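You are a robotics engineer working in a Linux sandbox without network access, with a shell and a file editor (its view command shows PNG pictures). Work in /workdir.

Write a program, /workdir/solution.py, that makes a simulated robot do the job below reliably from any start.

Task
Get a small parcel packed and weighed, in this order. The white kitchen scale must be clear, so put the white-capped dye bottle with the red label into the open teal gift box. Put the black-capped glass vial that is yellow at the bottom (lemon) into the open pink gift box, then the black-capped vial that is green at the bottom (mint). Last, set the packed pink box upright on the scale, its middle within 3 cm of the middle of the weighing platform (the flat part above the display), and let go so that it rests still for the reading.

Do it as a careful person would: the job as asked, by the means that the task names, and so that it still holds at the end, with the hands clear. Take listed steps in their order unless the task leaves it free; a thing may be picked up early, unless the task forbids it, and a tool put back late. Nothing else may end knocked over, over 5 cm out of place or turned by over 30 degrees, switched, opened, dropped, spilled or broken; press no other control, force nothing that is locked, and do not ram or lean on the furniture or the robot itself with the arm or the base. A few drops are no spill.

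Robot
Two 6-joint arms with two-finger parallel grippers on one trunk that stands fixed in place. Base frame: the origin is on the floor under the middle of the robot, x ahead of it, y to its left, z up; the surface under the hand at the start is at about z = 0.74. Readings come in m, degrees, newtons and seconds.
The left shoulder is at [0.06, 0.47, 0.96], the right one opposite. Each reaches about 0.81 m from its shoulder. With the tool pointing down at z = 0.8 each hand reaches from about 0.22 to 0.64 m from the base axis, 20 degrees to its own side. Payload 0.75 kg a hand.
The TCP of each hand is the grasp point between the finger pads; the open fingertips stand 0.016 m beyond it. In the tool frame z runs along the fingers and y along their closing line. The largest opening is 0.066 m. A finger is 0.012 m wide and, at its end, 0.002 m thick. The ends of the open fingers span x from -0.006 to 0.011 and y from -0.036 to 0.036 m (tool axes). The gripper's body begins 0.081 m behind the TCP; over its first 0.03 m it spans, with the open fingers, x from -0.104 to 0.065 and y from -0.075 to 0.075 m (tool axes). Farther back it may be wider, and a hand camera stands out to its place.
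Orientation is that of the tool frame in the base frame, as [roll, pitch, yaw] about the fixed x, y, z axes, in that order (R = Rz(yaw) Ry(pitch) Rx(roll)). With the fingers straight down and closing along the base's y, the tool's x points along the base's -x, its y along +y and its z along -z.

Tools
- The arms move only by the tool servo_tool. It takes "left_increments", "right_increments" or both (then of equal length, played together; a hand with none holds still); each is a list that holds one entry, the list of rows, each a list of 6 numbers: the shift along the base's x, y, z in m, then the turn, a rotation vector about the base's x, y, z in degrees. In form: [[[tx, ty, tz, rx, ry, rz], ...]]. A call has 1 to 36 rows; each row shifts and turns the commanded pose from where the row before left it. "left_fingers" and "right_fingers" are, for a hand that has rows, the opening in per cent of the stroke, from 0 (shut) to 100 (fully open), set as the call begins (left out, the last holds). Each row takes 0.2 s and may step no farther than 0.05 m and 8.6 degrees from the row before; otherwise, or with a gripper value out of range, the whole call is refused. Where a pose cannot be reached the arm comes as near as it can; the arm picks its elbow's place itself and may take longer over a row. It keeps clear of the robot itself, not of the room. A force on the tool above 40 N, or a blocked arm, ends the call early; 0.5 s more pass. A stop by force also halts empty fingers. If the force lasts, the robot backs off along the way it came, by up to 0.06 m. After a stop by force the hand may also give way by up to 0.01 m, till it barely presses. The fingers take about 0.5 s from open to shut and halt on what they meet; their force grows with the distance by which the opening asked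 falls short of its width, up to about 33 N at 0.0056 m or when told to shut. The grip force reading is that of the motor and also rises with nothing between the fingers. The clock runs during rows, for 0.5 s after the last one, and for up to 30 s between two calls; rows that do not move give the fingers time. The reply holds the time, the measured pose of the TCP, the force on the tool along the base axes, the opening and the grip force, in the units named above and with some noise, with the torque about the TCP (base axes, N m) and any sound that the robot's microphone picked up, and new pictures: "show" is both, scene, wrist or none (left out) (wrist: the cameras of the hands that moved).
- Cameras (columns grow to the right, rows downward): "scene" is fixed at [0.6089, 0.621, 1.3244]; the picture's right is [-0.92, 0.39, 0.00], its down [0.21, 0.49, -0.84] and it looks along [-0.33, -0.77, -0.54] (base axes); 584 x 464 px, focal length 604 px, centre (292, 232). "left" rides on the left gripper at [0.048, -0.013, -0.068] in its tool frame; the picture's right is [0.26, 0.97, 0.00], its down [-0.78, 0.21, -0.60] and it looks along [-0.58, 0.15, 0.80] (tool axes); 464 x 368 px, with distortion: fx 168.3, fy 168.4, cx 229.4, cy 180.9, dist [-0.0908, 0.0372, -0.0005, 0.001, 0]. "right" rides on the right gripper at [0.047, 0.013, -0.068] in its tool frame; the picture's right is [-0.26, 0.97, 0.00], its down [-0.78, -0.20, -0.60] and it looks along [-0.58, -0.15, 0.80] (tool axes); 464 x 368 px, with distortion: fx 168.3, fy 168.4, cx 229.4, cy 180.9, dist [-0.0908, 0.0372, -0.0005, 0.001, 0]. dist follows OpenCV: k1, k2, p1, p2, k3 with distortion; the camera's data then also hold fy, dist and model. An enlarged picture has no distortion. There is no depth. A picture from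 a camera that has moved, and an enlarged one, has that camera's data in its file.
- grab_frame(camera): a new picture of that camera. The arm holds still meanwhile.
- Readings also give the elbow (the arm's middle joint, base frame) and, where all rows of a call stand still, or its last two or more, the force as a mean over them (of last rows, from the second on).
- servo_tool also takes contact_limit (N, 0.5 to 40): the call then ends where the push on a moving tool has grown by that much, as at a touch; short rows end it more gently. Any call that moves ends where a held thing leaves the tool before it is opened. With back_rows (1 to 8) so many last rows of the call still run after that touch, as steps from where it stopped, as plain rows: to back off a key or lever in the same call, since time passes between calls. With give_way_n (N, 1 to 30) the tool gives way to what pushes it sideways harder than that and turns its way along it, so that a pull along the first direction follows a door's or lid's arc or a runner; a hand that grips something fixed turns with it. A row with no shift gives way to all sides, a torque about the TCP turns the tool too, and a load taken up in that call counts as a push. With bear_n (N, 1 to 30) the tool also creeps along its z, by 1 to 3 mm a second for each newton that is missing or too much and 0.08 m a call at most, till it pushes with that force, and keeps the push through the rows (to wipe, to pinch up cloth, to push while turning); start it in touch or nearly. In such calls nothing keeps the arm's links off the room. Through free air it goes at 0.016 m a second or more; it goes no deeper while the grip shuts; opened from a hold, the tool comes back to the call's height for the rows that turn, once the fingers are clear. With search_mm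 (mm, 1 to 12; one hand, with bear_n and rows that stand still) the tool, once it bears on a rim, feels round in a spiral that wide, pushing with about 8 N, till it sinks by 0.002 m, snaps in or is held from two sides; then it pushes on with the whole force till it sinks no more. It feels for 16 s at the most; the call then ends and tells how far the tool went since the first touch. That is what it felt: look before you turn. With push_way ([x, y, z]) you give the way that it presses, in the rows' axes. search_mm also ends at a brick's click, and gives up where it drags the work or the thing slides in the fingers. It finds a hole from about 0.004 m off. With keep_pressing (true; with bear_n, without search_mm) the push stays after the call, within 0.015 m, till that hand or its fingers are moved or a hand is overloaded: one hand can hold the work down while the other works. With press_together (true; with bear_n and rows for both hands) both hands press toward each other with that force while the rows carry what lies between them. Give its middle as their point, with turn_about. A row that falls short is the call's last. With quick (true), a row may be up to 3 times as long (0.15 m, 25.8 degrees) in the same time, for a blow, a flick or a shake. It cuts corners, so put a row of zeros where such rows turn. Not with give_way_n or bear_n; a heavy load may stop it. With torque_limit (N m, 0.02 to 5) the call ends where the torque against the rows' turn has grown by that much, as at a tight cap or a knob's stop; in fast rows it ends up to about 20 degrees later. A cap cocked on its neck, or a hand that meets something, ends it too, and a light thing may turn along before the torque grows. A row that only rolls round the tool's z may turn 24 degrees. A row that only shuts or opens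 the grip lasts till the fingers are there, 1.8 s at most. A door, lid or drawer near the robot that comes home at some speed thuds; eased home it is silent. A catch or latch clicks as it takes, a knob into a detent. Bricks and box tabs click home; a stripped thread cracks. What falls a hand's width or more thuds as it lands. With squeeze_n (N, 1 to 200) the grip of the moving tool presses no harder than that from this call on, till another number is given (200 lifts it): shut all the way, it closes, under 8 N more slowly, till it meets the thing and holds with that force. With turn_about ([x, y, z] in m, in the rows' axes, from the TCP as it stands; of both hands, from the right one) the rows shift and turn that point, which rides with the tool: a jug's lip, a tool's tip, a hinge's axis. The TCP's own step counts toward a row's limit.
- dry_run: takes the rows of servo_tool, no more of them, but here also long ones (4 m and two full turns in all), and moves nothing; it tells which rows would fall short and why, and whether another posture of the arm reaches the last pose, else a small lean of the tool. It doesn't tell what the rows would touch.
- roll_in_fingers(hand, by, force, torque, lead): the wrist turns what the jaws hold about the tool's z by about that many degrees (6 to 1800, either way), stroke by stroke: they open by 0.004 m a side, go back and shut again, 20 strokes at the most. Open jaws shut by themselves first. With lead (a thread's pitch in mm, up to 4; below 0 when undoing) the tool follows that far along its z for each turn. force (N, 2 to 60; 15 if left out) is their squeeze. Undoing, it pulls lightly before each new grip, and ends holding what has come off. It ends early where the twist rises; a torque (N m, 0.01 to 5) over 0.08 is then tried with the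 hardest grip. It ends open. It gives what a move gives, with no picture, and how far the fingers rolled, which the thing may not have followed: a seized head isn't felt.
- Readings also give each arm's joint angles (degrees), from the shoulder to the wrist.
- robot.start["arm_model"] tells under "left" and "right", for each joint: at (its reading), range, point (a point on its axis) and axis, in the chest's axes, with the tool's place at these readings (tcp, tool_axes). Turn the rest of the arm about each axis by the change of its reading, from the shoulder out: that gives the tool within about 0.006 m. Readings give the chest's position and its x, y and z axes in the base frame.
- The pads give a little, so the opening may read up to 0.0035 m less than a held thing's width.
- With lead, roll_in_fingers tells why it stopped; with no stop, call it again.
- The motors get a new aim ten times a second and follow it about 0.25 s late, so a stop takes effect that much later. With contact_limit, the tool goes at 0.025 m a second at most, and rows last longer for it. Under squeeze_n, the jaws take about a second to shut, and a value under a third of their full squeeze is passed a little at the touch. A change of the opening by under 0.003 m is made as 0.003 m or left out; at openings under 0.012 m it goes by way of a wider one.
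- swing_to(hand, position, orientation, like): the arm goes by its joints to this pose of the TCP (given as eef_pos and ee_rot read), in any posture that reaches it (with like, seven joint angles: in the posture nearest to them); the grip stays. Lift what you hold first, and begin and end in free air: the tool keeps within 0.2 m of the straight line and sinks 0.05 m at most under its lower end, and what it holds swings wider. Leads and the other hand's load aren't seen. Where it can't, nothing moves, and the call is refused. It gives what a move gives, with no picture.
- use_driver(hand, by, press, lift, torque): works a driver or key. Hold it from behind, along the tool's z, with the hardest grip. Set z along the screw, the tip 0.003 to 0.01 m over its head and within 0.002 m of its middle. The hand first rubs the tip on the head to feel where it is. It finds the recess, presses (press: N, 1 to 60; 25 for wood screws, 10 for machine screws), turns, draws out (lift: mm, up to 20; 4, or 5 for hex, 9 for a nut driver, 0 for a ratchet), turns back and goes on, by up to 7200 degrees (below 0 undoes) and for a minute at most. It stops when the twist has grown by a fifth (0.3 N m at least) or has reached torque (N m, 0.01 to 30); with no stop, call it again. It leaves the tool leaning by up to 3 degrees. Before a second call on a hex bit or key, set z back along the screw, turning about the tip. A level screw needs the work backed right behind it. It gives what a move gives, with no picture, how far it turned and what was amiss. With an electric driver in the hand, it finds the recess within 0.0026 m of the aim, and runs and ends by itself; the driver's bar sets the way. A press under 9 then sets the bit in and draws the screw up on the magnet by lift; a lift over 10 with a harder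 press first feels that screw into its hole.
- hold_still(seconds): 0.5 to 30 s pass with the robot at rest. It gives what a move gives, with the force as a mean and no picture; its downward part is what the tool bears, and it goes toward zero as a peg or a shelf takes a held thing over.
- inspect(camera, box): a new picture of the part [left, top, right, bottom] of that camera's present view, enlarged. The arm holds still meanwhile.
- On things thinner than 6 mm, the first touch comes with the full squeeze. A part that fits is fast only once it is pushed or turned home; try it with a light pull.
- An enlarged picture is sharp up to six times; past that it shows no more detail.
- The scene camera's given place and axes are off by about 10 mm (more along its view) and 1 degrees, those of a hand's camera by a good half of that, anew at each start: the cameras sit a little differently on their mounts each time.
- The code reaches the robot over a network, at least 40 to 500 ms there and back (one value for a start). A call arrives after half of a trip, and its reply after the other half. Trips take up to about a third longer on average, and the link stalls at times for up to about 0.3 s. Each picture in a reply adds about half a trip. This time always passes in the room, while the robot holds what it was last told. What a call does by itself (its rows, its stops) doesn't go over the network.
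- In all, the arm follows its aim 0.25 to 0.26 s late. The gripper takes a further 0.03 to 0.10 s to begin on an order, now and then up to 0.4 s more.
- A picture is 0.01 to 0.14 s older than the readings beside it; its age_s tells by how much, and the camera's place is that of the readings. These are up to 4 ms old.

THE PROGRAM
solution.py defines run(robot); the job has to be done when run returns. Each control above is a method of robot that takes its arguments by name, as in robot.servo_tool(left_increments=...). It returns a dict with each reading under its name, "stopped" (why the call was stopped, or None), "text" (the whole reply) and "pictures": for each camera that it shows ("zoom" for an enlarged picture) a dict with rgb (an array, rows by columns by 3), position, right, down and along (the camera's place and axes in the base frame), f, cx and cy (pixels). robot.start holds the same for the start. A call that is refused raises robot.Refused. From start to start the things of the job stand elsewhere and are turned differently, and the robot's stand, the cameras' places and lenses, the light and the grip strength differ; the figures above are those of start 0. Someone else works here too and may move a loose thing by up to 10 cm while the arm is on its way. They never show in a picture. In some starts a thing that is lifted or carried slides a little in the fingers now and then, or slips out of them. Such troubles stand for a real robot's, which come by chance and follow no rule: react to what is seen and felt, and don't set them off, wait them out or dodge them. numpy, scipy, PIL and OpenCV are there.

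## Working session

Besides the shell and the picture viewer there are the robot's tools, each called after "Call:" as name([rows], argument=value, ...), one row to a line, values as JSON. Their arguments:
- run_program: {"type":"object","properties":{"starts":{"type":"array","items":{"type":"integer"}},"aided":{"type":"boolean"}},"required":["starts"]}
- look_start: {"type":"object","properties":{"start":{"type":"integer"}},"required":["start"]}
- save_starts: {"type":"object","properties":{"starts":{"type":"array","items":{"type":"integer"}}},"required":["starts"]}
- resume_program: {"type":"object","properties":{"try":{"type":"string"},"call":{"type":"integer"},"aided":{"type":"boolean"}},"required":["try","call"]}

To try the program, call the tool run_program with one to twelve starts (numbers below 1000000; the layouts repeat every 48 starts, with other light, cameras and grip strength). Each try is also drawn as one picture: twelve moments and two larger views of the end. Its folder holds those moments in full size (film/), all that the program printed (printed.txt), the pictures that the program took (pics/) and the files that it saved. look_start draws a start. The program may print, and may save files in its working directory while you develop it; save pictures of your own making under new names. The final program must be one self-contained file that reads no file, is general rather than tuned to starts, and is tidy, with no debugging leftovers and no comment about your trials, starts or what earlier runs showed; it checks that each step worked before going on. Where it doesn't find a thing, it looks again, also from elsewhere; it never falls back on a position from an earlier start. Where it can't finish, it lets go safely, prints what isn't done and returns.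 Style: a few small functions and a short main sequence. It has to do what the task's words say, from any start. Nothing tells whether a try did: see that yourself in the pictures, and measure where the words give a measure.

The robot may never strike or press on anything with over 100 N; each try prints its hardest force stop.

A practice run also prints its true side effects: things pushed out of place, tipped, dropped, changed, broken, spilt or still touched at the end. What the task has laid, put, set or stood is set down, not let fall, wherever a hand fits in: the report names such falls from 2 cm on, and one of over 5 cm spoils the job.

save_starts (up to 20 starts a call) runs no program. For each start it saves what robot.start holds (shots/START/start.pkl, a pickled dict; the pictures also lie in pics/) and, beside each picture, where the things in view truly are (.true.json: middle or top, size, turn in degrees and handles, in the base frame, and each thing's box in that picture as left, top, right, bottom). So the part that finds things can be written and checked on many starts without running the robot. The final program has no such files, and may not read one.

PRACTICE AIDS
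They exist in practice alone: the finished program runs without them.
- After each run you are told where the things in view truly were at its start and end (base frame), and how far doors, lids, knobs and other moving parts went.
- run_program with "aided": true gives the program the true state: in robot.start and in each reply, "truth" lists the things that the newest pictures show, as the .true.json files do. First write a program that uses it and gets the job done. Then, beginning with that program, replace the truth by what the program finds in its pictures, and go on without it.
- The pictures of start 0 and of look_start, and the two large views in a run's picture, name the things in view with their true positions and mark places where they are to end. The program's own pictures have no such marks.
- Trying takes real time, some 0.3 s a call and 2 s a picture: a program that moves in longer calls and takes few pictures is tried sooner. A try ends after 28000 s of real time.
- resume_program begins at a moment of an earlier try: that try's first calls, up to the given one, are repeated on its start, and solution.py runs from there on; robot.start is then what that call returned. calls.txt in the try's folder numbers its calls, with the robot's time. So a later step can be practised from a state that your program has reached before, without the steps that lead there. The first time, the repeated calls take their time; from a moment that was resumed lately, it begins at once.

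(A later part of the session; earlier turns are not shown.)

```bash
cd /workdir && sed -n 420,800p final.py
```

```text
            yield from ([(point, tool_axes(along + back, tilt), 0)] for back in (0, 180) for tilt in TILTS)

    def spots(self):
        """Places on the floor, and a cost that keeps them a little off the middle, so that a second thing has room."""
        spots = grid([-0.032, -0.032, self.floor], [0.032, 0.032, self.floor], 0.008)
        return self.pose.out(spots), 0.1 * ((length(level(spots)) - 0.02) / 0.02) ** 2

    def bears(self, thing):
        return self.inset(thing.middle()) > 0.004


def lying(R):
    return R[2, 2] < 0.8


class Flask(Thing):
    """A thing that is round about its z axis; it stands, or lies on its side.

    sides: radius, lower and upper height, surface and number of segments of each straight part of the outline.
    arcs: radius, height, surface, on which side that lies (1: above), whether the thing ends there, and segments.
    """
    margin, slack = 0.002, np.array([0.008, 0.008, 0.004, 1.5, 1.5, 8])
    pace, droop = 0.02, 0.0

    def stance(self, R):
        if not lying(R):
            return Pose(np.zeros(3), np.eye(3))
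        R = turn(UP, bearing(R[:, 2])) @ turn([0, 1, 0], 90)
        return Pose(self.radius * UP - self.height / 2 * R[:, 2], R)

    def searches(self):
        yield [self.stance(np.eye(3))], self.margin
        yield [self.stance(turn(UP, angle) @ turn([0, 1, 0], 90)) for angle in range(0, 360, 15)], 1.6 * self.margin

    def outline(self, eye):
        toward, away = np.arctan2(eye[1], eye[0]), length(level(eye))
        parts = []
        for r, low, high, kind, n in self.sides:
            if away > 1.5 * r:
                a, b = ring(r, 0, toward + np.arccos(r / away) * np.array([1, -1]))
                parts += [line(a + low * UP, a + high * UP, kind, n), line(b + high * UP, b + low * UP, kind, n)]
        for r, h, kind, way, at_end, n in self.arcs:
            if at_end and (eye[2] - h) * way < 0:
                parts.append(path(ring(r, h, toward + np.pi + np.linspace(-1.5, 1.5, n + 3) * -way), kind))
            else:
                parts.append(path(ring(r, h, toward + np.linspace(-1.2, 1.2, n + 1) * way), kind))
        return np.vstack(parts)

    def aside(self, points):
        q = self.pose.into(points)
        return np.maximum(length(level(q)) - self.radius, -q[..., 2])

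    def surface(self):
        return np.vstack([ring(self.radius, z, np.arange(12) * np.pi / 6) for z in np.linspace(0, self.height, 4)])

    def band(self, view, pose, radius, low, high):
        """Points on the side that faces the camera, between two heights."""
        angles = np.radians(bearing(pose.into(view.eye)) + np.linspace(-55, 55, 11))
        return pose.out(np.vstack([ring(radius, z, angles) for z in np.linspace(low, high, 8)]))

    def grips(self):
        """By the cap if it stands, else across the body."""
        if lying(self.pose.R):
            point, along = 0.42 * self.height * UP, bearing(self.pose.R[:, 2])
            yield from ([(point, tool_axes(along + back + skew, tilt, bank), pinch(abs(skew), 0, 40) + pinch(abs(bank), 0, 22))
                         for skew in range(-30, 31, 10) for bank in range(-18, 19, 6)] for back in (0, 180) for tilt in range(-24, 41, 8))
        else:
            yield from ([(self.grip_height * UP, tool_axes(heading, tilt), 0) for heading in range(0, 360, 12)] for tilt in TILTS)


class Vial(Flask):
    radius, height, grip_height = 0.0105, 0.059, 0.0515
    width, opening = 0.018, 0.044
    sides = [(.0105, .002, .038, ANY, 7), (.009, .047, .058, GLASS, 5)]
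    arcs = [(.0105, .001, ANY, 1, True, 6), (.009, .0465, DARK, 1, False, 10), (.0088, .059, GLASS, -1, True, 10)]

    def __init__(self, name, yellow):
        super().__init__(name)
        self.yellow = yellow

    def shows(self, view, pose):
        """Whether the cap is darker than the shoulder, which doesn't show from straight above."""
        shoulder, cap = (view.colour(self.band(view, pose, *band)) for band in ((.0105, .027, .034), (.009, .049, .056)))
        if shoulder is not None and cap is not None and unit(pose.into(view.eye))[2] < 0.96:
            return bool(cap[1] < 0.8 * shoulder[1])

    def labelled(self, view, pose):
        """Whether the yellowest part of the label is as yellow as this vial's."""
        label = view.colours(self.band(view, pose, .0105, .003, .022))
        if label is not None:
            return bool(np.percentile(label[:, 2] / label[:, 1], 10) < 0.5) == self.yellow


class Bottle(Flask):
    radius, height, grip_height = 0.0155, 0.0775, 0.067
    width, opening = 0.023, 0.052
    sides = [(.0156, .008, .04, ANY, 4), (.014, .044, .049, DARK, 3), (.0115, .06, .076, ANY, 3)]
    arcs = [(.0157, .0132, UNRED, 1, False, 6), (.0143, .042, DARK, 1, False, 12),
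            (.0115, .058, DARK, -1, False, 12), (.0112, .0775, ANY, -1, True, 6)]

    def shows(self, view, pose):
        """Whether a white cap sits on a dark shoulder."""
        shoulder, cap = (view.colour(self.band(view, pose, *band)) for band in ((.014, .0445, .047), (.0115, .061, .072)))
        if shoulder is not None and cap is not None:
            return bool(cap[1] > 1.4 * shoulder[1] and cap[0] < 1.5 * cap[1])

    def labelled(self, view, pose):
        """Whether the label's stripe is redder than the cap."""
        stripe, cap = (view.colour(self.band(view, pose, *band)) for band in ((.0157, .009, .012), (.0115, .061, .072)))
        if stripe is not None:
            return bool(stripe[0] / stripe[2] > cap[0] / cap[2])


# ---------------------------------------------------------------- cameras and hands

def finger_sections(gap, side):
    return np.array([[[x, side * (gap / 2 + y), z] for x in (x0, x1) for y in (0, thick)] for z, x0, x1, thick in FINGER])


@cache
def hand_points(gap):
    """Points on those parts of the hand that may come near a thing, in the tool frame."""
    depths = np.arange(-0.068, 0.0161, 0.007)
    x0, x1, thick = (np.interp(depths, FINGER[::-1, 0], FINGER[::-1, i]) for i in (1, 2, 3))
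    fingers = [grid([a, side * gap / 2, z], [b, side * (gap / 2 + t), z], 0.014)
               for z, a, b, t in zip(depths, x0, x1, thick) for side in (1, -1)]
    return np.vstack(fingers + [grid(low, high, 0.011) for low, high in HAND_BLOCKS])


class Camera:
    def __init__(self, robot, name):
        self.robot, self.name = robot, name
        self.offset = np.zeros(3)
        self.cast = colour_cast(robot.start["pictures"][name])
        self.doubt = 2.5

    def view_of(self, picture):
        return View(picture, self.correction(), self.cast)

    def view(self):
        return self.view_of(self.robot.grab_frame(camera=self.name)["pictures"][self.name])

    def close_up(self, view, point):
        """An enlarged picture of what the view shows round a point."""
        size = np.array(view.clear.shape[::-1])
        part = size * np.clip(0.14 * view.pixels_per_metre(point) / size[1], 0.17, 0.5)
        corner = np.clip(view.project(point) - part / 2, 0, size - part)
        box = [int(v) for v in (*corner, *(corner + part))]
        return self.view_of(self.robot.inspect(camera=self.name, box=box)["pictures"]["zoom"])


class SceneCamera(Camera):
    def __init__(self, robot, hands):
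        super().__init__(robot, "scene")
        self.hands = hands

    def correction(self):
        return Pose(self.offset, np.eye(3))

    def screens(self):
        return [part for hand in self.hands for part in hand.screens() + hand.arm()]


class Hand(Camera):
    """An arm with its gripper and its camera. load is what it holds, hold that thing's pose in the tool frame."""

    def __init__(self, robot, name, side):
        super().__init__(robot, name)
        self.reading = robot.start
        self.shoulder = np.array([0.06, 0.47 * side, 0.96])
        self.rest = Pose(np.array([0.2, 0.4 * side, 1.0]), tool_axes(0, 0))
        self.lookouts = [Pose(np.array([x, y * side, z]), tool_axes(-heading * side, tilt)) for x, y, z, heading, tilt in
                         ((0.33, 0.16, 0.98, 30, 12), (0.22, 0.2, 0.98, 10, 0), (0.28, 0.06, 0.98, 60, 15), (0.48, 0.24, 0.98, 70, 15))]
        self.lean, self.rise = np.zeros(3), 0.0
        self.load = self.hold = self.taken_at = None
        self.measure_mount()

    def read_pose(self):
        R = Rotation.from_euler("xyz", self.reading[self.name + "_ee_rot"], degrees=True).as_matrix()
        return Pose(np.array(self.reading[self.name + "_eef_pos"]), R)

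    def gap(self):
        return self.reading[self.name + "_finger_gap"]

    def support(self):
        return self.reading[self.name + "_ft_force"][2]

    def pose(self):
        """The read pose, corrected by the lean and the rise that the arm shows in its own plane."""
        read = self.read_pose()
        lean = turn(UP, bearing(read.p - self.shoulder)) @ self.lean
        return Pose(read.p + self.rise * UP, turn(lean, 1) @ read.R)

    def correction(self):
        return self.pose() * Pose(self.offset, np.eye(3)) * self.read_pose().inverse()

    def screens(self):
        """Sets of points whose hulls hold the fingers and a flask between them."""
        tool = self.pose()
        sections = [finger_sections(self.gap(), side) for side in (1, -1)]
        parts = [tool.out(np.linspace(a, b, 4).reshape(-1, 3)) for s in sections for a, b in zip(s, s[1:])]
        if isinstance(self.load, Flask):
            parts.append(self.load.pose.out(self.load.surface() * [1.2, 1.2, 1]))
        return parts

    def arm(self):
        """Sets of points whose hulls hold the rest of the hand and the arm."""
        tool, cube = self.pose(), grid([-0.03] * 3, [0.03] * 3, 0.06)
        joints = [tool.out(-0.1 * UP), tool.out(-HAND_LENGTH * UP), self.reading[self.name + "_elbow"], self.shoulder]
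        blocks = np.vstack([grid(low, high - 0.02 * UP, 0.2) for low, high in HAND_BLOCKS])
        return [tool.out(blocks)] + [np.vstack([a + cube, b + cube]) for a, b in zip(joints, joints[1:])]

    def measure_mount(self):
        """Finds where the camera sits on the hand from how the open fingers show in its picture."""
        view, tool = self.view_of(self.reading["pictures"][self.name]), self.pose()
        corners = np.array([[15.6, 17.6, -20], [8, 3, 16], [8, 0, 16], [-1.3, 0, 16], [-17.8, 4.4, -30]]) / 1000 + [0, STROKE / 2, 0]
        pairs, mirror = ((0, 1, 16), (2, 3, 6), (3, 4, 16)), [1, -1, 1]
        edges = np.vstack([line(corners[a], corners[b], DARK, n) for a, b, n in pairs]
                          + [line(corners[b] * mirror, corners[a] * mirror, DARK, n) for a, b, n in pairs])
        _, rough = best_place(view, edges, tool.out(grid([-0.015] * 3, [0.015] * 3, 0.0015)), tool.R, 0.001)
        fit = refine(view, lambda eye: edges, rough, np.array([.003, .003, .003, .3, .3, .3]), 0.002)
        self.offset = -tool.into(fit.pose.p) if fit.match > 0.5 else np.zeros(3)

    def measure_lean(self, fits):
        """Finds the arm's lean and rise from things that stand upright on the table."""
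        tool, rows, misses = self.pose(), [], []
        for fit in fits:
            (x, y, _), axis = fit.pose.p - tool.p, fit.pose.R[:, 2]
            doubt = np.hypot([*np.radians(fit.spread[3:5]), fit.spread[2]], [0.01, 0.01, 0.002])
            rows.append(np.array([[1, 0, 0], [0, 1, 0], [y, -x, 1]]) / doubt[:, None])
            misses.append(np.array([axis[1], -axis[0], TABLE - fit.pose.p[2]]) / doubt)
        about_x, about_y, rise = np.linalg.lstsq(np.vstack(rows), np.hstack(misses), rcond=None)[0]
        self.lean = self.lean + np.degrees([about_x, about_y, 0]) @ turn(UP, bearing(tool.p - self.shoulder))
        self.rise += rise
        self.doubt = 1

    def range_to(self, thing):
        return length(level(thing.pose.p - self.pose().p))

    def lookouts_over(self, point):
        """Poses from which the camera looks down on a point from its left and from its right."""
        way = level(point - self.shoulder)
        place = level(self.shoulder) + unit(way) * min(length(way), 0.62) + 0.8 * UP
        return [Pose(place, tool_axes(bearing(way) + swing, 14)).backed_off() for swing in (-50, 50)]

    def posture(self, p, R):
        """How far the arm is stretched (m), its wrist bent and its hand turned out of the arm's plane (degrees)."""
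        wrist = p - HAND_LENGTH * R[:, 2] - self.shoulder
        stretch = length(wrist)
        pitch = np.arcsin(wrist[..., 2] / stretch) - np.arccos(np.minimum(stretch / ARM_LENGTH, 1))
        bend = np.degrees(np.arcsin(np.sin(pitch) * (unit(level(wrist)) @ R[:, 2]) - np.cos(pitch) * R[2, 2]))
        return stretch, bend, abs((heading_of(R) - bearing(wrist) + 180) % 360 - 180)

    def within_reach(self, goal):
        """The goal, leaned outward as far as the arm needs to get there."""
        hinge = unit(np.cross(goal.p - self.shoulder, UP))
        limit = np.interp(goal.p[2], [0.86, 0.9], [FULL_STRETCH, EASY_STRETCH])
        leaned = [turn(hinge, lean) @ goal.R for lean in range(45)]
        return Pose(goal.p, next((R for R in leaned if self.posture(goal.p, R)[0] < limit), leaned[-1]))

    def step(self, shift=np.zeros(3), rotation=np.zeros(3), gap=None):
        """One move that eases in and out, at a pace that suits the load."""
        rows = np.ceil(max(length(shift), length(rotation) / 170) / (self.load.pace if self.load else 0.03))
        time = np.linspace(0, 1, int(np.clip(rows, 1, 36)) + 1)
        shares = np.diff(3 * time ** 2 - 2 * time ** 3)
        orders = {self.name + "_increments": [np.outer(shares, np.r_[shift, rotation]).tolist()]}
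        if gap is not None:
            orders[self.name + "_fingers"] = 100 * gap / STROKE
        self.reading = self.robot.servo_tool(**orders)
        if self.load:
            self.load.pose = self.pose() * self.hold
            if not self.holds(self.load):
                lost, self.load = self.load, None
                raise Setback(f"the {lost.name} has slipped out")
        if self.reading["stopped"]:
            raise Setback(f"the {self.name} hand was stopped: {self.reading['stopped']}")

    def go(self, goal, near):
        """Moves to a pose in free air, making up for the arm's lag."""
        goal = self.within_reach(goal)
        for _ in range(6):
            now = self.pose()
            shift, rotation = goal.p - now.p, twist(now.R, goal.R)
            if length(level(shift)) < near and -0.025 < shift[2] < 0.012 and length(rotation) < 4:
                return
            self.step(shift, rotation)
        if length(goal.p - self.pose().p) > near + 0.02:
            raise Setback(f"the {self.name} hand doesn't get to its place")

    def sink(self, goal, near):
        """Moves down to a pose. It never goes back up, which would turn the friction in the joints round."""
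        goal = self.within_reach(goal)
        for _ in range(7):
            now = self.pose()
            shift, rotation = goal.p - now.p, twist(now.R, goal.R)
            if length(level(shift)) < near and shift[2] > -near and length(rotation) < 3:
                return
            shift[2] = min(shift[2] + (0.002 if shift[2] < -0.012 else 0), 0)
            self.step(shift, rotation)
            if self.support() > 16:
                raise Setback(f"something is in the way of the {self.name} hand")

    def lift(self, height):
        """Moves straight up till the hand is at least that high."""
        goal = self.within_reach(self.pose().at_height(height + 0.008))
        for slack in (0.02, 0.004, 0.004, 0.004, 0.004):
            now = self.pose()
            if now.p[2] > height - 0.013:
                return
            self.step(((goal.p - now.p)[2] + slack) * UP, twist(now.R, goal.R))

    def travel(self, goal, height=TRAVEL_HEIGHT, near=0.015):
        """Goes up to that height and over to a pose; a wide turn goes by way of the wrist's middle position."""
        self.lift(height)
        now = self.pose()
        if length(twist(now.R, goal.R)) > 100:
            middle = (now.p + goal.p) / 2
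            self.go(Pose(middle, turn(UP, bearing(middle - self.shoulder) - heading_of(now.R)) @ now.R), 0.03)
        self.go(goal, near)

    def holds(self, thing):
        return max(thing.width - 0.006, 0.0007) < self.gap() < thing.width + 0.012

    def grip(self, thing, point):
        """Shuts the fingers, which bring the thing's point and its axis into the plane between them."""
        self.step(gap=0)
        if not self.holds(thing):
            self.step(gap=thing.opening)
            raise Setback(f"the grip missed the {thing.name}")
        self.taken_at = self.pose()
        seen = self.taken_at.inverse() * thing.pose
        R = Rotation.align_vectors(seen.R[:, 2] * [1, 0, 1], seen.R[:, 2])[0].as_matrix() @ seen.R
        self.load, self.hold = thing, Pose(seen.out(point) * [1, 0, 1] - R @ point, R)

    def touch_down(self, goal):
        """Lowers the load in short steps till something bears it; higher than expected, that takes more proof."""
        self.sink(goal.shifted((0.013 + self.load.droop) * UP), 0.005)
        stalls = 0
        for _ in range(25):
            before = self.pose().p[2]
            self.step(-0.003 * UP)
            # Till the arm pushes down, it's only the friction in its joints that holds it up.
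            stalls = stalls + 1 if before - self.pose().p[2] < 0.001 and self.support() > 4 else 0
            if stalls and (before < goal.p[2] + 0.003 or self.support() + 2 * stalls > 17):
                return
        raise Setback(f"nothing bears the {self.load.name}")

    def release(self):
        self.load = None
        self.step(gap=min(self.gap() + 0.018, STROKE))

    def withdraw(self):
        """Puts back what the hand still holds, and rises."""
        if self.load:
            self.travel(self.taken_at.at_height(TRAVEL_HEIGHT), near=0.008)
            self.touch_down(self.taken_at)
            self.release()
        self.lift(TRAVEL_HEIGHT)


# ---------------------------------------------------------------- the work place

class Bench:
    """What is known of the things on the table, and the means to look again."""

    def __init__(self, robot):
        self.hands = [Hand(robot, "left", 1), Hand(robot, "right", -1)]
        self.scene, self.active = SceneCamera(robot, self.hands), self.hands[1]
        self.scale, self.pink, self.teal = Scale("scale"), Box("pink box", PINK), Box("teal box", TEAL)
        self.bottle, self.lemon, self.mint = Bottle("dye bottle"), Vial("lemon vial", True), Vial("mint vial", False)
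        self.large, self.small = [self.pink, self.teal, self.scale], [self.bottle, self.lemon, self.mint]
        self.tried = []

    def others(self, *but):
        return [t for t in self.large + self.small if t.pose and t not in but]

    def rivals(self, thing):
        """The middles of the other things that a small thing might be taken for."""
        return np.reshape([other.middle() for other in self.others(thing, *self.large) if thing in self.small], (-1, 3))

    def ground(self, points, thing):
```

```bash
cd /workdir && sed -n 800,1150p final.py; ls runs/017_start80; cat tail.py
```

```text
    def ground(self, points, thing):
        """The points, moved up or down onto whatever would bear the thing there."""
        z = np.full(len(points), TABLE)
        if thing is not self.scale and self.scale.pose:
            z[self.scale.inset(points) > 0] = TABLE + self.scale.height
        for box in (self.pink, self.teal):
            if thing in self.small and box.pose:
                z[box.inset(points) > 0] = box.pose.p[2] + box.floor
        return np.c_[points[:, :2], z]

    def send(self, hand, pose):
        """Moves a hand to a pose above the table, with the other one out of its way."""
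        if self.active is not hand:
            self.active.travel(self.active.rest, near=0.03)
        self.active = hand
        hand.travel(pose)

    def park(self):
        for _ in range(3):
            with suppress(Setback):
                self.active.withdraw()
                return self.active.travel(self.active.rest, near=0.03)

    # Looking

    def mask(self, camera, view, thing, point=None):
        """Hides what the robot covers and, if the thing's place is known, what the boxes cover of it."""
        view.uncover()
        screens = camera.screens()
        for box in (self.pink, self.teal):
            if box.pose and box is not thing and point is not None:
                screens += [box.pose.out(box.surface())] if thing in self.large else box.screens(view.eye, point)
        for screen in screens:
            view.cover(screen)

    def in_sight(self, camera, view, thing):
        """Whether enough of the thing would show to tell if it's still at its place."""
        self.mask(camera, view, thing, thing.middle())
        uv, _ = view.across(thing.outline(thing.pose.into(view.eye)), thing.pose)
        return view.clear[view.index(uv)].mean() > 0.33

    def search(self, view, thing, centre, half, stances, margin):
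        """Scores and rough poses of the thing within a rectangle round centre, best first."""
        tile = np.r_[np.minimum(half, 0.06), 0]
        spread = np.r_[half, 0] - tile
        offsets, found = grid(-tile, tile, max(1.25 * margin, 1.5 / view.pixels_per_metre(centre))), []
        for middle in centre + grid(-spread, spread, 0.12):
            places = self.ground(middle + offsets, thing)
            places = places[(length(level(places[:, None] - self.rivals(thing))) > 0.014).all(1)]
            if not spread.any() or view.clear[view.index(view.project(places))].any():
                found.append(max((best_place(view, thing.outline(s.into(view.eye - places.mean(0))), places + s.p, s.R, margin)
                                  for s in stances), key=lambda f: f[0]))
        return sorted(found, key=lambda f: -f[0])

    def fit_near(self, camera, view, thing, pose):
        """The best fit of the thing's outline at rest close to a pose, or under it."""
        rest = thing.stance(pose.R).shifted(self.ground(thing.middle(pose)[None], thing)[0])
        pose = rest.shifted(np.clip((pose.p - rest.p)[2], -thing.margin, thing.margin) * UP)
        middle = thing.middle(pose)
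        if thing in self.small and view.pixels_per_metre(middle) < 1000 and view.colour([middle]) is not None:
            view = camera.close_up(view, middle)
        self.mask(camera, view, thing, middle)
        stances = [thing.stance(turn(UP, angle) @ pose.R) for angle in (0, -6, 6)]
        fits = []
        for rough in (self.search(view, thing, middle, np.full(2, 0.025), stances, thing.margin)[0][1], pose):
            rough = refine(view, thing.outline, rough, thing.slack * camera.doubt, 1.5 * thing.margin).pose
            fits.append(refine(view, thing.outline, rough, thing.slack * camera.doubt / 2, 0.5 * thing.margin))
        fit = max(fits, key=lambda f: f.worth - 4 * length(f.pose.p - pose.p))
        fit.marks = thing.shows(view, fit.pose)
        # Anywhere but on the table, the glass mirrors pale ground and washes the label's colours out.
        if fit.marks and thing in self.small and self.ground(fit.pose.p[None], thing)[0, 2] == TABLE:
            fit.marks = thing.labelled(view, fit.pose)
        return fit

    def discover(self, camera, view, thing, areas):
        """Fits in these areas that tell of this very thing, and that no other thing accounts for."""
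        def telling(fit):
            if fit.marks is None:
                return thing.pose and thing in self.small and fit.worth > 0.85
            return fit.marks and fit.match > 0.55 and fit.worth > 0.42

        def free(pose):
            return (length(np.cross(unit(thing.middle(pose) - view.eye), self.rivals(thing) - view.eye)) > 0.016).all()

        for centre, half in areas:
            for stances, margin in thing.searches():
                self.mask(camera, view, thing)
                roughs = [rough for score, rough in self.search(view, thing, centre, half, stances, margin) if score > 0.2]
                for rough in [rough for rough in roughs if free(rough)][:3]:
                    for angle in thing.look_alikes:
                        fit = self.fit_near(camera, view, thing, Pose(rough.p, turn(UP, angle) @ rough.R))
                        if telling(fit) and free(fit.pose):
                            yield fit

    def spot(self, camera, view, thing, wide=True):
        """Looks for a thing where it was last seen, then nearby, then everywhere. Notes its pose and returns the fit, if any."""
        best, areas = None, []
        if thing.pose:
            areas.append((thing.middle(), NEARBY))
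            fit = self.fit_near(camera, view, thing, thing.pose)
            shift = length(level(thing.middle(fit.pose) - thing.middle()))
            if fit.match > 0.45 and fit.seen > 0.12 + 5 * shift and fit.marks is not False:
                best = fit
        if wide and not best:
            areas.append((WORK_MIDDLE, WORK_HALF))
        candidates = self.discover(camera, view, thing, areas)
        while (not best or best.match < 0.7) and (fit := next(candidates, None)):
            if not best or fit.match > best.match + 0.12:
                best = fit
        # From as far off as the scene camera, clutter may pass for a poor fit of a small thing.
        if best and (best.match > 0.78 or camera is not self.scene or thing in self.large):
            thing.seen_at(best.pose)
            return best

    def watch(self, hand, thing):
        """Brings a thing, its contents and the large things near the hand up to date."""
        view, known = hand.view(), thing.pose
        for other in self.large if thing in self.small else (self.pink, self.teal):
            if other not in (thing, hand.load) and hand.range_to(other) < 0.25 and self.in_sight(hand, view, other):
                self.spot(hand, view, other, wide=False)
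        in_sight = self.in_sight(hand, view, thing)
        if not (in_sight and self.spot(hand, view, thing, wide=False)):
            if (thing in self.large or not in_sight) and self.spot(self.scene, self.scene.view(), thing, wide=False):
                if length(thing.pose.p - known.p) < 0.022:
                    thing.seen_at(known)
            elif in_sight:
                raise Setback(f"the {thing.name} isn't where it was")
        for other in thing.contents if hand.load else ():
            if self.in_sight(hand, view, other):
                self.spot(hand, view, other, wide=False)

    def cameras(self, thing):
        """Cameras to look for a thing with, one after another: first as they stand, then from the lookouts."""
        yield self.active
        yield self.scene
        for hand in sorted(self.hands, key=lambda h: h is not self.active):
            for lookout in (hand.lookouts_over(thing.middle()) if thing.pose else []) + hand.lookouts:
                self.send(hand, lookout)
                yield hand
            self.send(hand, hand.rest)
            yield self.scene

    def find(self, *things):
        """Looks till each of the things has been seen anew."""
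        missing = list(things)
        for camera in self.cameras(things[-1]):
            view = camera.view()
            for thing in things:
                if thing in missing and self.spot(camera, view, thing):
                    missing.remove(thing)
                elif thing not in missing and self.in_sight(camera, view, thing):
                    self.spot(camera, view, thing, wide=False)
            if not missing:
                return
        raise Impasse(f"the {missing[0].name} can't be found")

    def calibrate(self, hand):
        """Measures an arm's errors by the large things. Returns its camera's last view, corrected."""
        for lookout in hand.lookouts:
            self.send(hand, lookout)
            view = hand.view()
            near = [thing for thing in self.large if not thing.pose or hand.range_to(thing) < 0.33]
            if fits := [fit for thing in near if (fit := self.spot(hand, view, thing))]:
                hand.measure_lean(fits)
                break
        return hand.view_of(view.picture)

    def survey(self):
        """Finds the things, and the errors of both arms and of the scene camera."""
        for hand in self.hands:
            hand.travel(hand.rest, near=0.03)
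        view = self.scene.view()
        sighted = {thing: thing.pose.p for thing in self.large + self.small if self.spot(self.scene, view, thing)}
        for hand in self.hands[::-1]:
            view = self.calibrate(hand)
            for thing in self.small:
                if not thing.pose:
                    self.spot(hand, view, thing)
        errors = [thing.pose.p - sighted[thing] for thing in self.large if self.spot(self.active, view, thing) and thing in sighted]
        self.scene.offset = np.median(errors or [np.zeros(3)], 0)
        for thing in sighted.keys() & self.small:
            thing.pose = thing.pose.shifted(self.scene.offset)
        missing = [thing for thing in self.large + self.small if not thing.pose]
        if missing:
            self.find(*missing)

    # Planning

    def obstacles(self, point, *but):
        """What gives distances from each thing round a point. For work in it a box is hollow; on it, the scale is ground."""
        inside = {t: t in self.large and t.inset(point) > -0.005 for t in self.others(*but) if length(t.pose.p - point) < 0.3}
        return [partial(t.distance, hollow=within) for t, within in inside.items() if not (within and t is self.scale)]

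    def room(self, points, obstacles):
        """The least distance from each set of points to the obstacles and to the robot's stand."""
        stand = np.maximum(points[..., 0] - STAND_FRONT, points[..., 2] - STAND_TOP)
        return np.min([stand] + [distance(points) for distance in obstacles], (0, -1))

    def strain(self, hand, p, R, points, obstacles):
        """The cost of having the tool at each of the places p: about 1 where reach or room run out."""
        stretch, bend, roll = hand.posture(p, R)
        cost = pinch(stretch, 0.5, FULL_STRETCH) + pinch(bend, 45, 15) + pinch(roll, 0, 95)
        if cost.min() < 2.5:
            points = points @ R.T
            points = points[points[:, 2] + p[..., 2].min() < TABLE + 0.15]
            cost = cost + pinch(self.room(p[..., None, :] + points, obstacles), 0.03, 0.004)
        return cost

    def rate_grip(self, hand, thing, point, R, cost):
        """Adds to a grip's cost for strain, for a poor view, and for being like one that was tried before."""
        tool = thing.grasp(point, R)
        obstacles = self.obstacles(thing.pose.out(point), *([thing] if thing in self.small else thing.contents))
        cost += self.strain(hand, tool.p, R, hand_points(thing.opening), obstacles) + 0.2 * abs(R[2, 2] + 0.99)
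        if thing in self.small and cost < 2.5:
            sight = np.linspace(thing.middle(), tool.out(LENS) + 0.03 * UP, 30)
            cost += 0.4 * (self.room(sight, obstacles) < 0.007)
        cost += 0.15 * sum(t is thing and h is hand and length(twist(R, tried)) < 25 for t, h, tried in self.tried)
        return cost, hand, point, tool

    def plan_place(self, hand, axes, hold, thing, target):
        """The cost, the tool's pose and the fall that is left, of the best place for a thing taken with these axes."""
        spots, costs = target.spots()
        held = hold.out(thing.surface())
        points = np.vstack([hand_points(thing.width + 0.02), held])
        obstacles = self.obstacles(target.pose.p, thing, *thing.contents)
        ways = [(turn(UP, angle) @ axes, 0) for angle in range(-150, 151, 10)]
        if lying(axes @ hold.R):
            ways = [(tool_axes(heading, tilt), fall) for heading in range(-150, 151, 15) for tilt in range(0, 41, 10)
                    for fall in (0, 0.008, 0.015, 0.025, 0.035)]
        best, here = (np.inf, None, 0), hand.pose().p
        for R, fall in ways:
            p = spots + fall * UP - level(R @ thing.middle(hold)) - (held @ R.T)[:, 2].min() * UP
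            cost = costs + pinch(length(twist(axes, R)), 0, 200) + (fall / 0.032) ** 2 + 0.5 * np.minimum(length(level(p - here)), 0.05)
            if target is self.scale:  # a box that stands askew reaches toward the button
                cost += 0.3 * np.sin(np.radians(2 * bearing(target.pose.R.T @ R @ hold.R[:, 0]))) ** 2
            if cost.min() < best[0]:
                cost += self.strain(hand, p, R, points, obstacles)
            if cost.min() < best[0]:
                best = (cost.min(), Pose(p[cost.argmin()], R), fall)
        return best

    def plan(self, thing, target, hands):
        """The hand, the point on the thing and the tool's orientation to take it with, and the tool's pose at the target."""
        grips = [min((self.rate_grip(hand, thing, *grip) for grip in alike), key=lambda g: g[0])
                 for hand in hands for alike in thing.grips()]
        least, plan = 4, None
        for cost, hand, point, tool in sorted(grips, key=lambda g: g[0]):
            if cost < min(0.8 * least, 2.5):
                more, goal, _ = self.plan_place(hand, tool.R, tool.inverse() * thing.pose, thing, target)
                more += 0.4 if goal and self.carry_height(thing, tool, goal) > TRAVEL_HEIGHT else 0
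                if cost + more < least:
                    least, plan = cost + more, (hand, point, tool.R, goal)
        if not plan:
            raise Setback(f"there's no way in sight to bring the {thing.name} to the {target.name}")
        return plan

    def carry_height(self, thing, start, goal):
        """How high the hand has to be between two poses: a box stays low if it doesn't close in on anything."""
        if thing in self.small:
            return TRAVEL_HEIGHT
        low, held = max(start.p[2], goal.p[2]) + 0.035, start.into(thing.pose.out(thing.surface()))
        way = [Pose(start.p + s * (goal.p - start.p), turn(twist(start.R, goal.R), s) @ start.R) for s in np.linspace(0, 1, 13)]
        room = self.room(np.array([pose.at_height(low).out(held) for pose in way]),
                         self.obstacles((start.p + goal.p) / 2, thing, self.scale, *thing.contents))
        return low if (room[1:] > np.minimum(room[:-1] - 0.001, 0.02)).all() else TRAVEL_HEIGHT + 0.015


# ---------------------------------------------------------------- the steps

def take(bench, thing, target):
    """Closes in on a thing by eye, and grips it. Returns the hand."""
    hand, point, R, goal = bench.plan(thing, target, bench.hands)
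    if thing in bench.large:  # once held, it blocks the camera's view of the target
        bench.send(hand, goal.plumb().backed_off())
        bench.watch(hand, target)
    bench.send(hand, thing.grasp(point, R).backed_off())
    hand.step(gap=thing.opening)
    bench.watch(hand, thing)
    hand, point, R, _ = bench.plan(thing, target, [hand])
    bench.tried.append((thing, hand, R))
    hand.travel(thing.grasp(point, R).at_height(TRAVEL_HEIGHT), near=0.01)
    for height, near in ((0.065, 0.008), (0.03, 0.003)):
        aim = thing.grasp(point, R)
        hand.sink(aim.shifted(height * UP), near)
        bench.watch(hand, thing)
        if length(thing.grasp(point, R).p - aim.p) > 0.018:
            raise Setback(f"the {thing.name} has moved")
    hand.sink(thing.grasp(point, R), 0.003)
    hand.grip(thing, point)
    return hand


def put(bench, hand, target):
    """Carries what the hand holds to the target, and sets it down there."""
    def aim():
        cost, goal, fall = bench.plan_place(hand, hand.taken_at.R, hand.hold, thing, target)
        if cost > 3:
            raise Setback(f"the {hand.name} hand has no room at the {target.name}")
        return goal, fall

    thing = hand.load
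    goal, fall = aim()
    height = bench.carry_height(thing, hand.taken_at, goal)
    hand.travel(goal.backed_off() if thing in bench.small else goal.at_height(height), height)
    for _ in range(4):
        bench.watch(hand, target)
        goal, fall = aim()
        now = hand.pose()
        if length(level(goal.p - now.p)) < 0.012 and length(twist(now.R, hand.within_reach(goal.at_height(height)).R)) < 15:
            break
        hand.travel(goal.at_height(height), height, near=0.008)
    if fall:
        hand.sink(goal, 0.003)
    else:
        hand.touch_down(goal)
    hand.release()
    hand.travel((goal if thing in bench.small else goal.plumb()).backed_off())


def bring(bench, thing, target):
    """Gets a thing into or onto its target, till a new look shows that it's there."""
    for attempt in range(TRIES):
        try:
            if attempt:
                bench.active.withdraw()
                bench.find(target, thing)
                if target.bears(thing):
                    target.contents.append(thing)
                    return
            put(bench, take(bench, thing, target), target)
        except Setback as setback:
            print(f"Trying again: {setback}")
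    raise Impasse(f"the {thing.name} doesn't get to the {target.name}")


def run(robot):
    bench = Bench(robot)
    steps = [(bench.bottle, bench.teal), (bench.lemon, bench.pink), (bench.mint, bench.pink), (bench.pink, bench.scale)]
    try:
        bench.survey()
        while steps:
            bring(bench, *steps[0])
            steps.pop(0)
        print("The parcel is packed and stands on the scale.")
    except (Impasse, Setback, robot.Refused) as trouble:
        print(f"Stopped, as {trouble}. Not done:", "; ".join(f"{a.name} to {b.name}" for a, b in steps))
    bench.park()
calls.txt
dev.txt
film
film.png
log.pkl
pics
printed.txt
solution.py


# ======================= dev harness =======================
import pickle as _pk, sys as _sys, traceback as _tb, time as _time
_run = run
_LOG, _OUT, _TR = [], [], {}
def _say(*a):
    _OUT.append(f'[{len(_LOG)}] ' + ' '.join(str(x) for x in a))
def _note(r):
    T = r.get('truth')
    if T:
        for t in T:
            n = {'kitchen scale': 'scale', 'red dye bottle': 'dye bottle', 'lemon scent vial': 'lemon vial', 'mint scent vial': 'mint vial'}.get(t['name'])
            if t['name'] == 'gift box':
                c = np.array(t['centre'])
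                n = 'teal box' if c[0] > .44 and c[1] > 0 else 'pink box'
            if n:
                if n in _TR and length(np.array(t['centre']) - _TR[n]['centre']) > .002 and not any(h.load and (h.load.name == n or h.load.name == 'pink box' and 'vial' in n) for h in _H): _say('TRUTH moved', n, _TR[n]['centre'], '->', t['centre'], t.get('foot_top_z'), t.get('tilt'))
                _TR[n] = t
_H, _W = [], {}
class _Proxy:
    def __init__(s, robot): s._r = robot; s.start = robot.start; s.Refused = robot.Refused; _LOG.append(('start', {}, robot.start)); _note(robot.start)
    def __getattr__(s, k):
        def f(**kw):
            w = _time.time(); r = getattr(s._r, k)(**kw); _W[k] = _W.get(k, 0) + _time.time() - w; _LOG.append((k, kw, r)); _note(r)
            if k == 'servo_tool':
                h = 'left' if 'left_increments' in kw else 'right'; d = np.sum(kw[h + '_increments'][0], 0)
                _say('  mv', h[0], (d[:3] * 1000).round(1), f'{length(d[3:]):.0f}d', kw.get(h + '_fingers', ''), '->', (np.array(r[h + '_eef_pos']) * 1000).round(1), 'F', np.round(r[h + '_ft_force']), 'gap', r[h + '_finger_gap'], f"t{r['t']:.0f}", r['stopped'] or '')
            return r
        return f
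def _wrap(owner, name, after):
    f = owner[name] if isinstance(owner, dict) else getattr(owner, name)
    def g(*a, **k):
        t0 = _time.process_time(); r = f(*a, **k); after(r, _time.process_time() - t0, *a, **k); return r
    if isinstance(owner, dict): owner[name] = g
    else: setattr(owner, name, g)
def _fit(r, dt, b, cam, view, thing, *a, **k):
    t = _TR.get(thing.name); e = ''
    if t: e = ((thing.middle(r.pose) - t['centre']) * 1000).round(0)
    _say(' fit', cam.name, thing.name, f'm{r.match:.2f} s{r.seen:.2f}', r.marks, r.pose.p.round(3), 'err', e, 'tilt', np.degrees(r.pose.R[:2, 2]).round(1), f'yaw{bearing(r.pose.R[:, 0]):.0f}')
_wrap(Bench, 'fit_near', _fit)
_wrap(Bench, 'search', lambda r, dt, b, v, thing, c, rad, *a: rad[0] > .03 and _say(' search', thing.name, rad[0], [round(float(x[0]), 2) for x in r[:4]], f'{dt:.1f}s'))
_wrap(Bench, 'spot', lambda r, dt, b, cam, v, thing, *a, **k: _say('SPOT', cam.name, thing.name, r and f'm{r.match:.2f} s{r.seen:.2f} {r.pose.p.round(3)} ' + ('LYING ' if lying(r.pose.R) else '') + (str(((thing.middle(r.pose) - _TR[thing.name]['centre']) * 1000).round(0)) if thing.name in _TR else '')))
_wrap(Bench, 'plan', lambda r, dt, b, thing, *a: _say('PLAN', thing.name, r[0].name, f'head{bearing(r[2][:, 1]) - 90:.0f} tilt{np.degrees(np.arccos(min(1, -r[2][2, 2]))):.0f} {dt:.1f}s'))
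_wrap(Bench, 'plan_place', lambda r, dt, b, hand, axes, hold, thing, *a: hand.load and _say('PLACE', thing.name, f'{r[0]:.2f}', r[1] and r[1].p.round(3), r[1] and f'head{bearing(r[1].R[:, 1]) - 90:.0f}', 'fall', r[2]))
_wrap(Hand, 'measure_lean', lambda r, dt, h, *a: _say('LEAN', h.name, h.lean.round(1), round(h.rise * 1000, 1), 'mount', (h.offset * 1000).round(1)))
_wrap(Hand, '__init__', lambda r, dt, h, *a: _H.append(h))
_wrap(Hand, 'grip', lambda r, dt, h, t, pt: _say('GRIP', t.name, h.gap(), (h.pose().into(t.pose.out(pt)) * 1000).round(1)))
_wrap(Hand, 'touch_down', lambda r, dt, h, g: _say('TOUCH', h.load.name, ((h.pose().p - g.p) * 1000).round(1)))
_wrap(Bench, 'carry_height', lambda r, dt, *a: r != TRAVEL_HEIGHT and _say('CARRY', round(r, 3)))
_print = print
def print(*a): _say('PRINT', *a); _print(*a)
def run(robot):
    try: _run(_Proxy(robot))
    except BaseException as e: _say(_tb.format_exc()); _print(_tb.format_exc()[-600:])
    finally:
        _say('WALL', _W, _time.process_time())
        if type(robot).__name__ != 'Replay':
            open('dev.txt', 'w').write('\n'.join(_OUT) + '\n'); _pk.dump(_LOG, open('log.pkl', 'wb'))
```

```bash
cd /workdir && cat t39.py t36.py; grep -H 'PLACE.*fall 0\.' runs/01[3-7]*/dev.txt | awk -F: '{a[$1]=$0} END{for(k in a) print a[k]}' | sort | cut -c1-140; echo; grep -H 'slipped' runs/01[3-7]*/dev.txt | cut -c1-120; echo; grep -H 'left the tool' runs/01[3-7]*/dev.txt | cut -c1-130
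```

```text
import re,sys,glob,numpy as np
rows=[]
for f in sorted(glob.glob(f'runs/{sys.argv[1]}/dev.txt')):
    L=open(f).read().split('\n'); mv=[]
    for i,l in enumerate(L):
        m=re.match(r'\[(\d+)\]   mv (\w) \[(.*?)\].*-> \[(.*?)\] F \[(.*?)\]',l)
        if m: mv.append((np.array(m[3].split(),float),float(m[4].split()[2]),float(m[5].split()[2])))
        m=re.match(r'\[(\d+)\] TOUCH (.*) \[(.*?)\]',l)
        if m:
            k=len(mv)
            while np.allclose(mv[k-1][0],[0,0,-3]): k-=1
            drop=0
            for l2 in L[i+1:i+6]:
                t=re.match(rf'\[{int(m[1])+1}\] TRUTH moved {m[2]} \[(.*?)\] -> \[(.*?)\]',l2)
                if t: drop=(float(t[1].split(',')[2])-float(t[2].split(',')[2]))*1000
            h=float(m[3].split()[2]); z=mv[-1][1]
            rows.append((drop,h,m[2],f.split('/')[1],' '.join(f'{a[1]-z+h:.0f}/{a[2]:.0f}' for a in mv[k-1:][-8:]),mv[-1][2]))
for n in('dye bottle','lemon vial','mint vial','pink box'):
    R=[r for r in rows if r[2]==n]; print(n,len(R),'drop',np.percentile([r[0] for r in R],[50,90,100]).round(0),'height',np.percentile([r[1] for r in R],[0,10,50,90,100]).round(0),'force',np.percentile([r[5] for r in R],[0,10,50,90,100]))
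for r in sorted(rows,key=lambda r:-r[0]):
    if r[0]>6.5 or r[1]>5 or r[5]<6: print(f'{r[0]:.0f}',*r[1:5])
import re,sys,glob,numpy as np
for f in sorted(glob.glob(f'runs/{sys.argv[1]}/dev.txt')):
    L=open(f).read().split('\n'); out=[]
    for l in L:
        m=re.match(r'\[(\d+)\] TRUTH moved (.*?) \[(.*?)\] -> \[(.*?)\]',l)
        if m:
            a,b=(np.array(m[i].split(','),float) for i in(3,4)); d=np.linalg.norm((a-b)[:2])
            if d>.015: out.append(f'{m[1]}:{m[2]} {d*1000:.0f}mm dz{(b-a)[2]*1000:.0f}')
        if 'PRINT Try' in l or 'PRINT Stop' in l: out.append(l.replace('PRINT Trying again: the ','').replace('] ',':')[1:])
    if out: print(f.split('/')[1],' | '.join(out))
runs/013_start32/dev.txt:[80] PLACE lemon vial 0.13 [ 0.312 -0.106  0.785] head30 fall 0.008
runs/017_start77/dev.txt:[88] PLACE lemon vial 0.42 [ 0.274 -0.077  0.794] head-90 fall 0.015

runs/013_start32/dev.txt:[55] PRINT Trying again: the lemon vial has slipped out
runs/015_start56/dev.txt:[88] PRINT Trying again: the mint vial has slipped out
runs/016_start0/dev.txt:[119] PRINT Trying again: the pink box has slipped out
runs/016_start66/dev.txt:[58] PRINT Trying again: the lemon vial has slipped out
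runs/016_start66/dev.txt:[106] PRINT Trying again: the mint vial has slipped out
runs/017_start64/dev.txt:[144] PRINT Trying again: the pink box has slipped out
runs/017_start77/dev.txt:[56] PRINT Trying again: the lemon vial has slipped out
runs/017_start79/dev.txt:[88] PRINT Trying again: the mint vial has slipped out
runs/017_start80/dev.txt:[56] PRINT Trying again: the lemon vial has slipped out
runs/017_start81/dev.txt:[88] PRINT Trying again: the mint vial has slipped out

runs/013_start32/dev.txt:[55]   mv l [  0.    0.  165.8] 0d  -> [480.9  20.  926. ] F [-13.  14.  -4.] gap 0.0 t84 stopped in row 
runs/015_start56/dev.txt:[88]   mv r [  0.    0.  170.1] 0d  -> [ 371.5 -235.7  906.1] F [3. 3. 1.] gap 0.0 t129 stopped in row 7 
runs/016_start0/dev.txt:[119]   mv l [ 15.7 222.4   5.7] 20d  -> [296.3 125.4 912.6] F [ 0.  2. -0.] gap 0.0 t192 stopped in row 2
runs/016_start66/dev.txt:[58]   mv r [  0.    0.  177.1] 4d  -> [486.4  16.4 925.1] F [ -8. -10.  -4.] gap 0.0 t73 stopped in row 
runs/016_start66/dev.txt:[106]   mv r [  0.   0. 168.] 0d  -> [ 421.6 -231.5  891.1] F [-4. -2. -1.] gap 0.0 t129 stopped in row 6
runs/017_start64/dev.txt:[144]   mv l [  0.    0.  148.2] 2d  -> [ 326.9 -122.4  910. ] F [ 1. -2.  1.] gap 0.0 t164 stopped in ro
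runs/017_start77/dev.txt:[56]   mv l [-211.6  -38.6    2.2] 50d  -> [366.   -1.3 945.8] F [ 1. -1. -0.] gap 0.0 t71 stopped in row
runs/017_start79/dev.txt:[88]   mv r [  0.   0. 173.] 0d  -> [ 418.5 -180.8  888. ] F [5. 3. 2.] gap 0.0 t143 stopped in row 6 (ri
runs/017_start80/dev.txt:[56]   mv l [ 33.7 -57.4 -12.1] 1d  -> [317.3 -99.7 954.3] F [ 1. -2. -0.] gap 0.0 t82 stopped in row 4 (
runs/017_start81/dev.txt:[88]   mv r [  0.   0. 170.] 0d  -> [ 418.2 -233.7  893.3] F [6. 3. 2.] gap 0.0 t107 stopped in row 6 (ri
```

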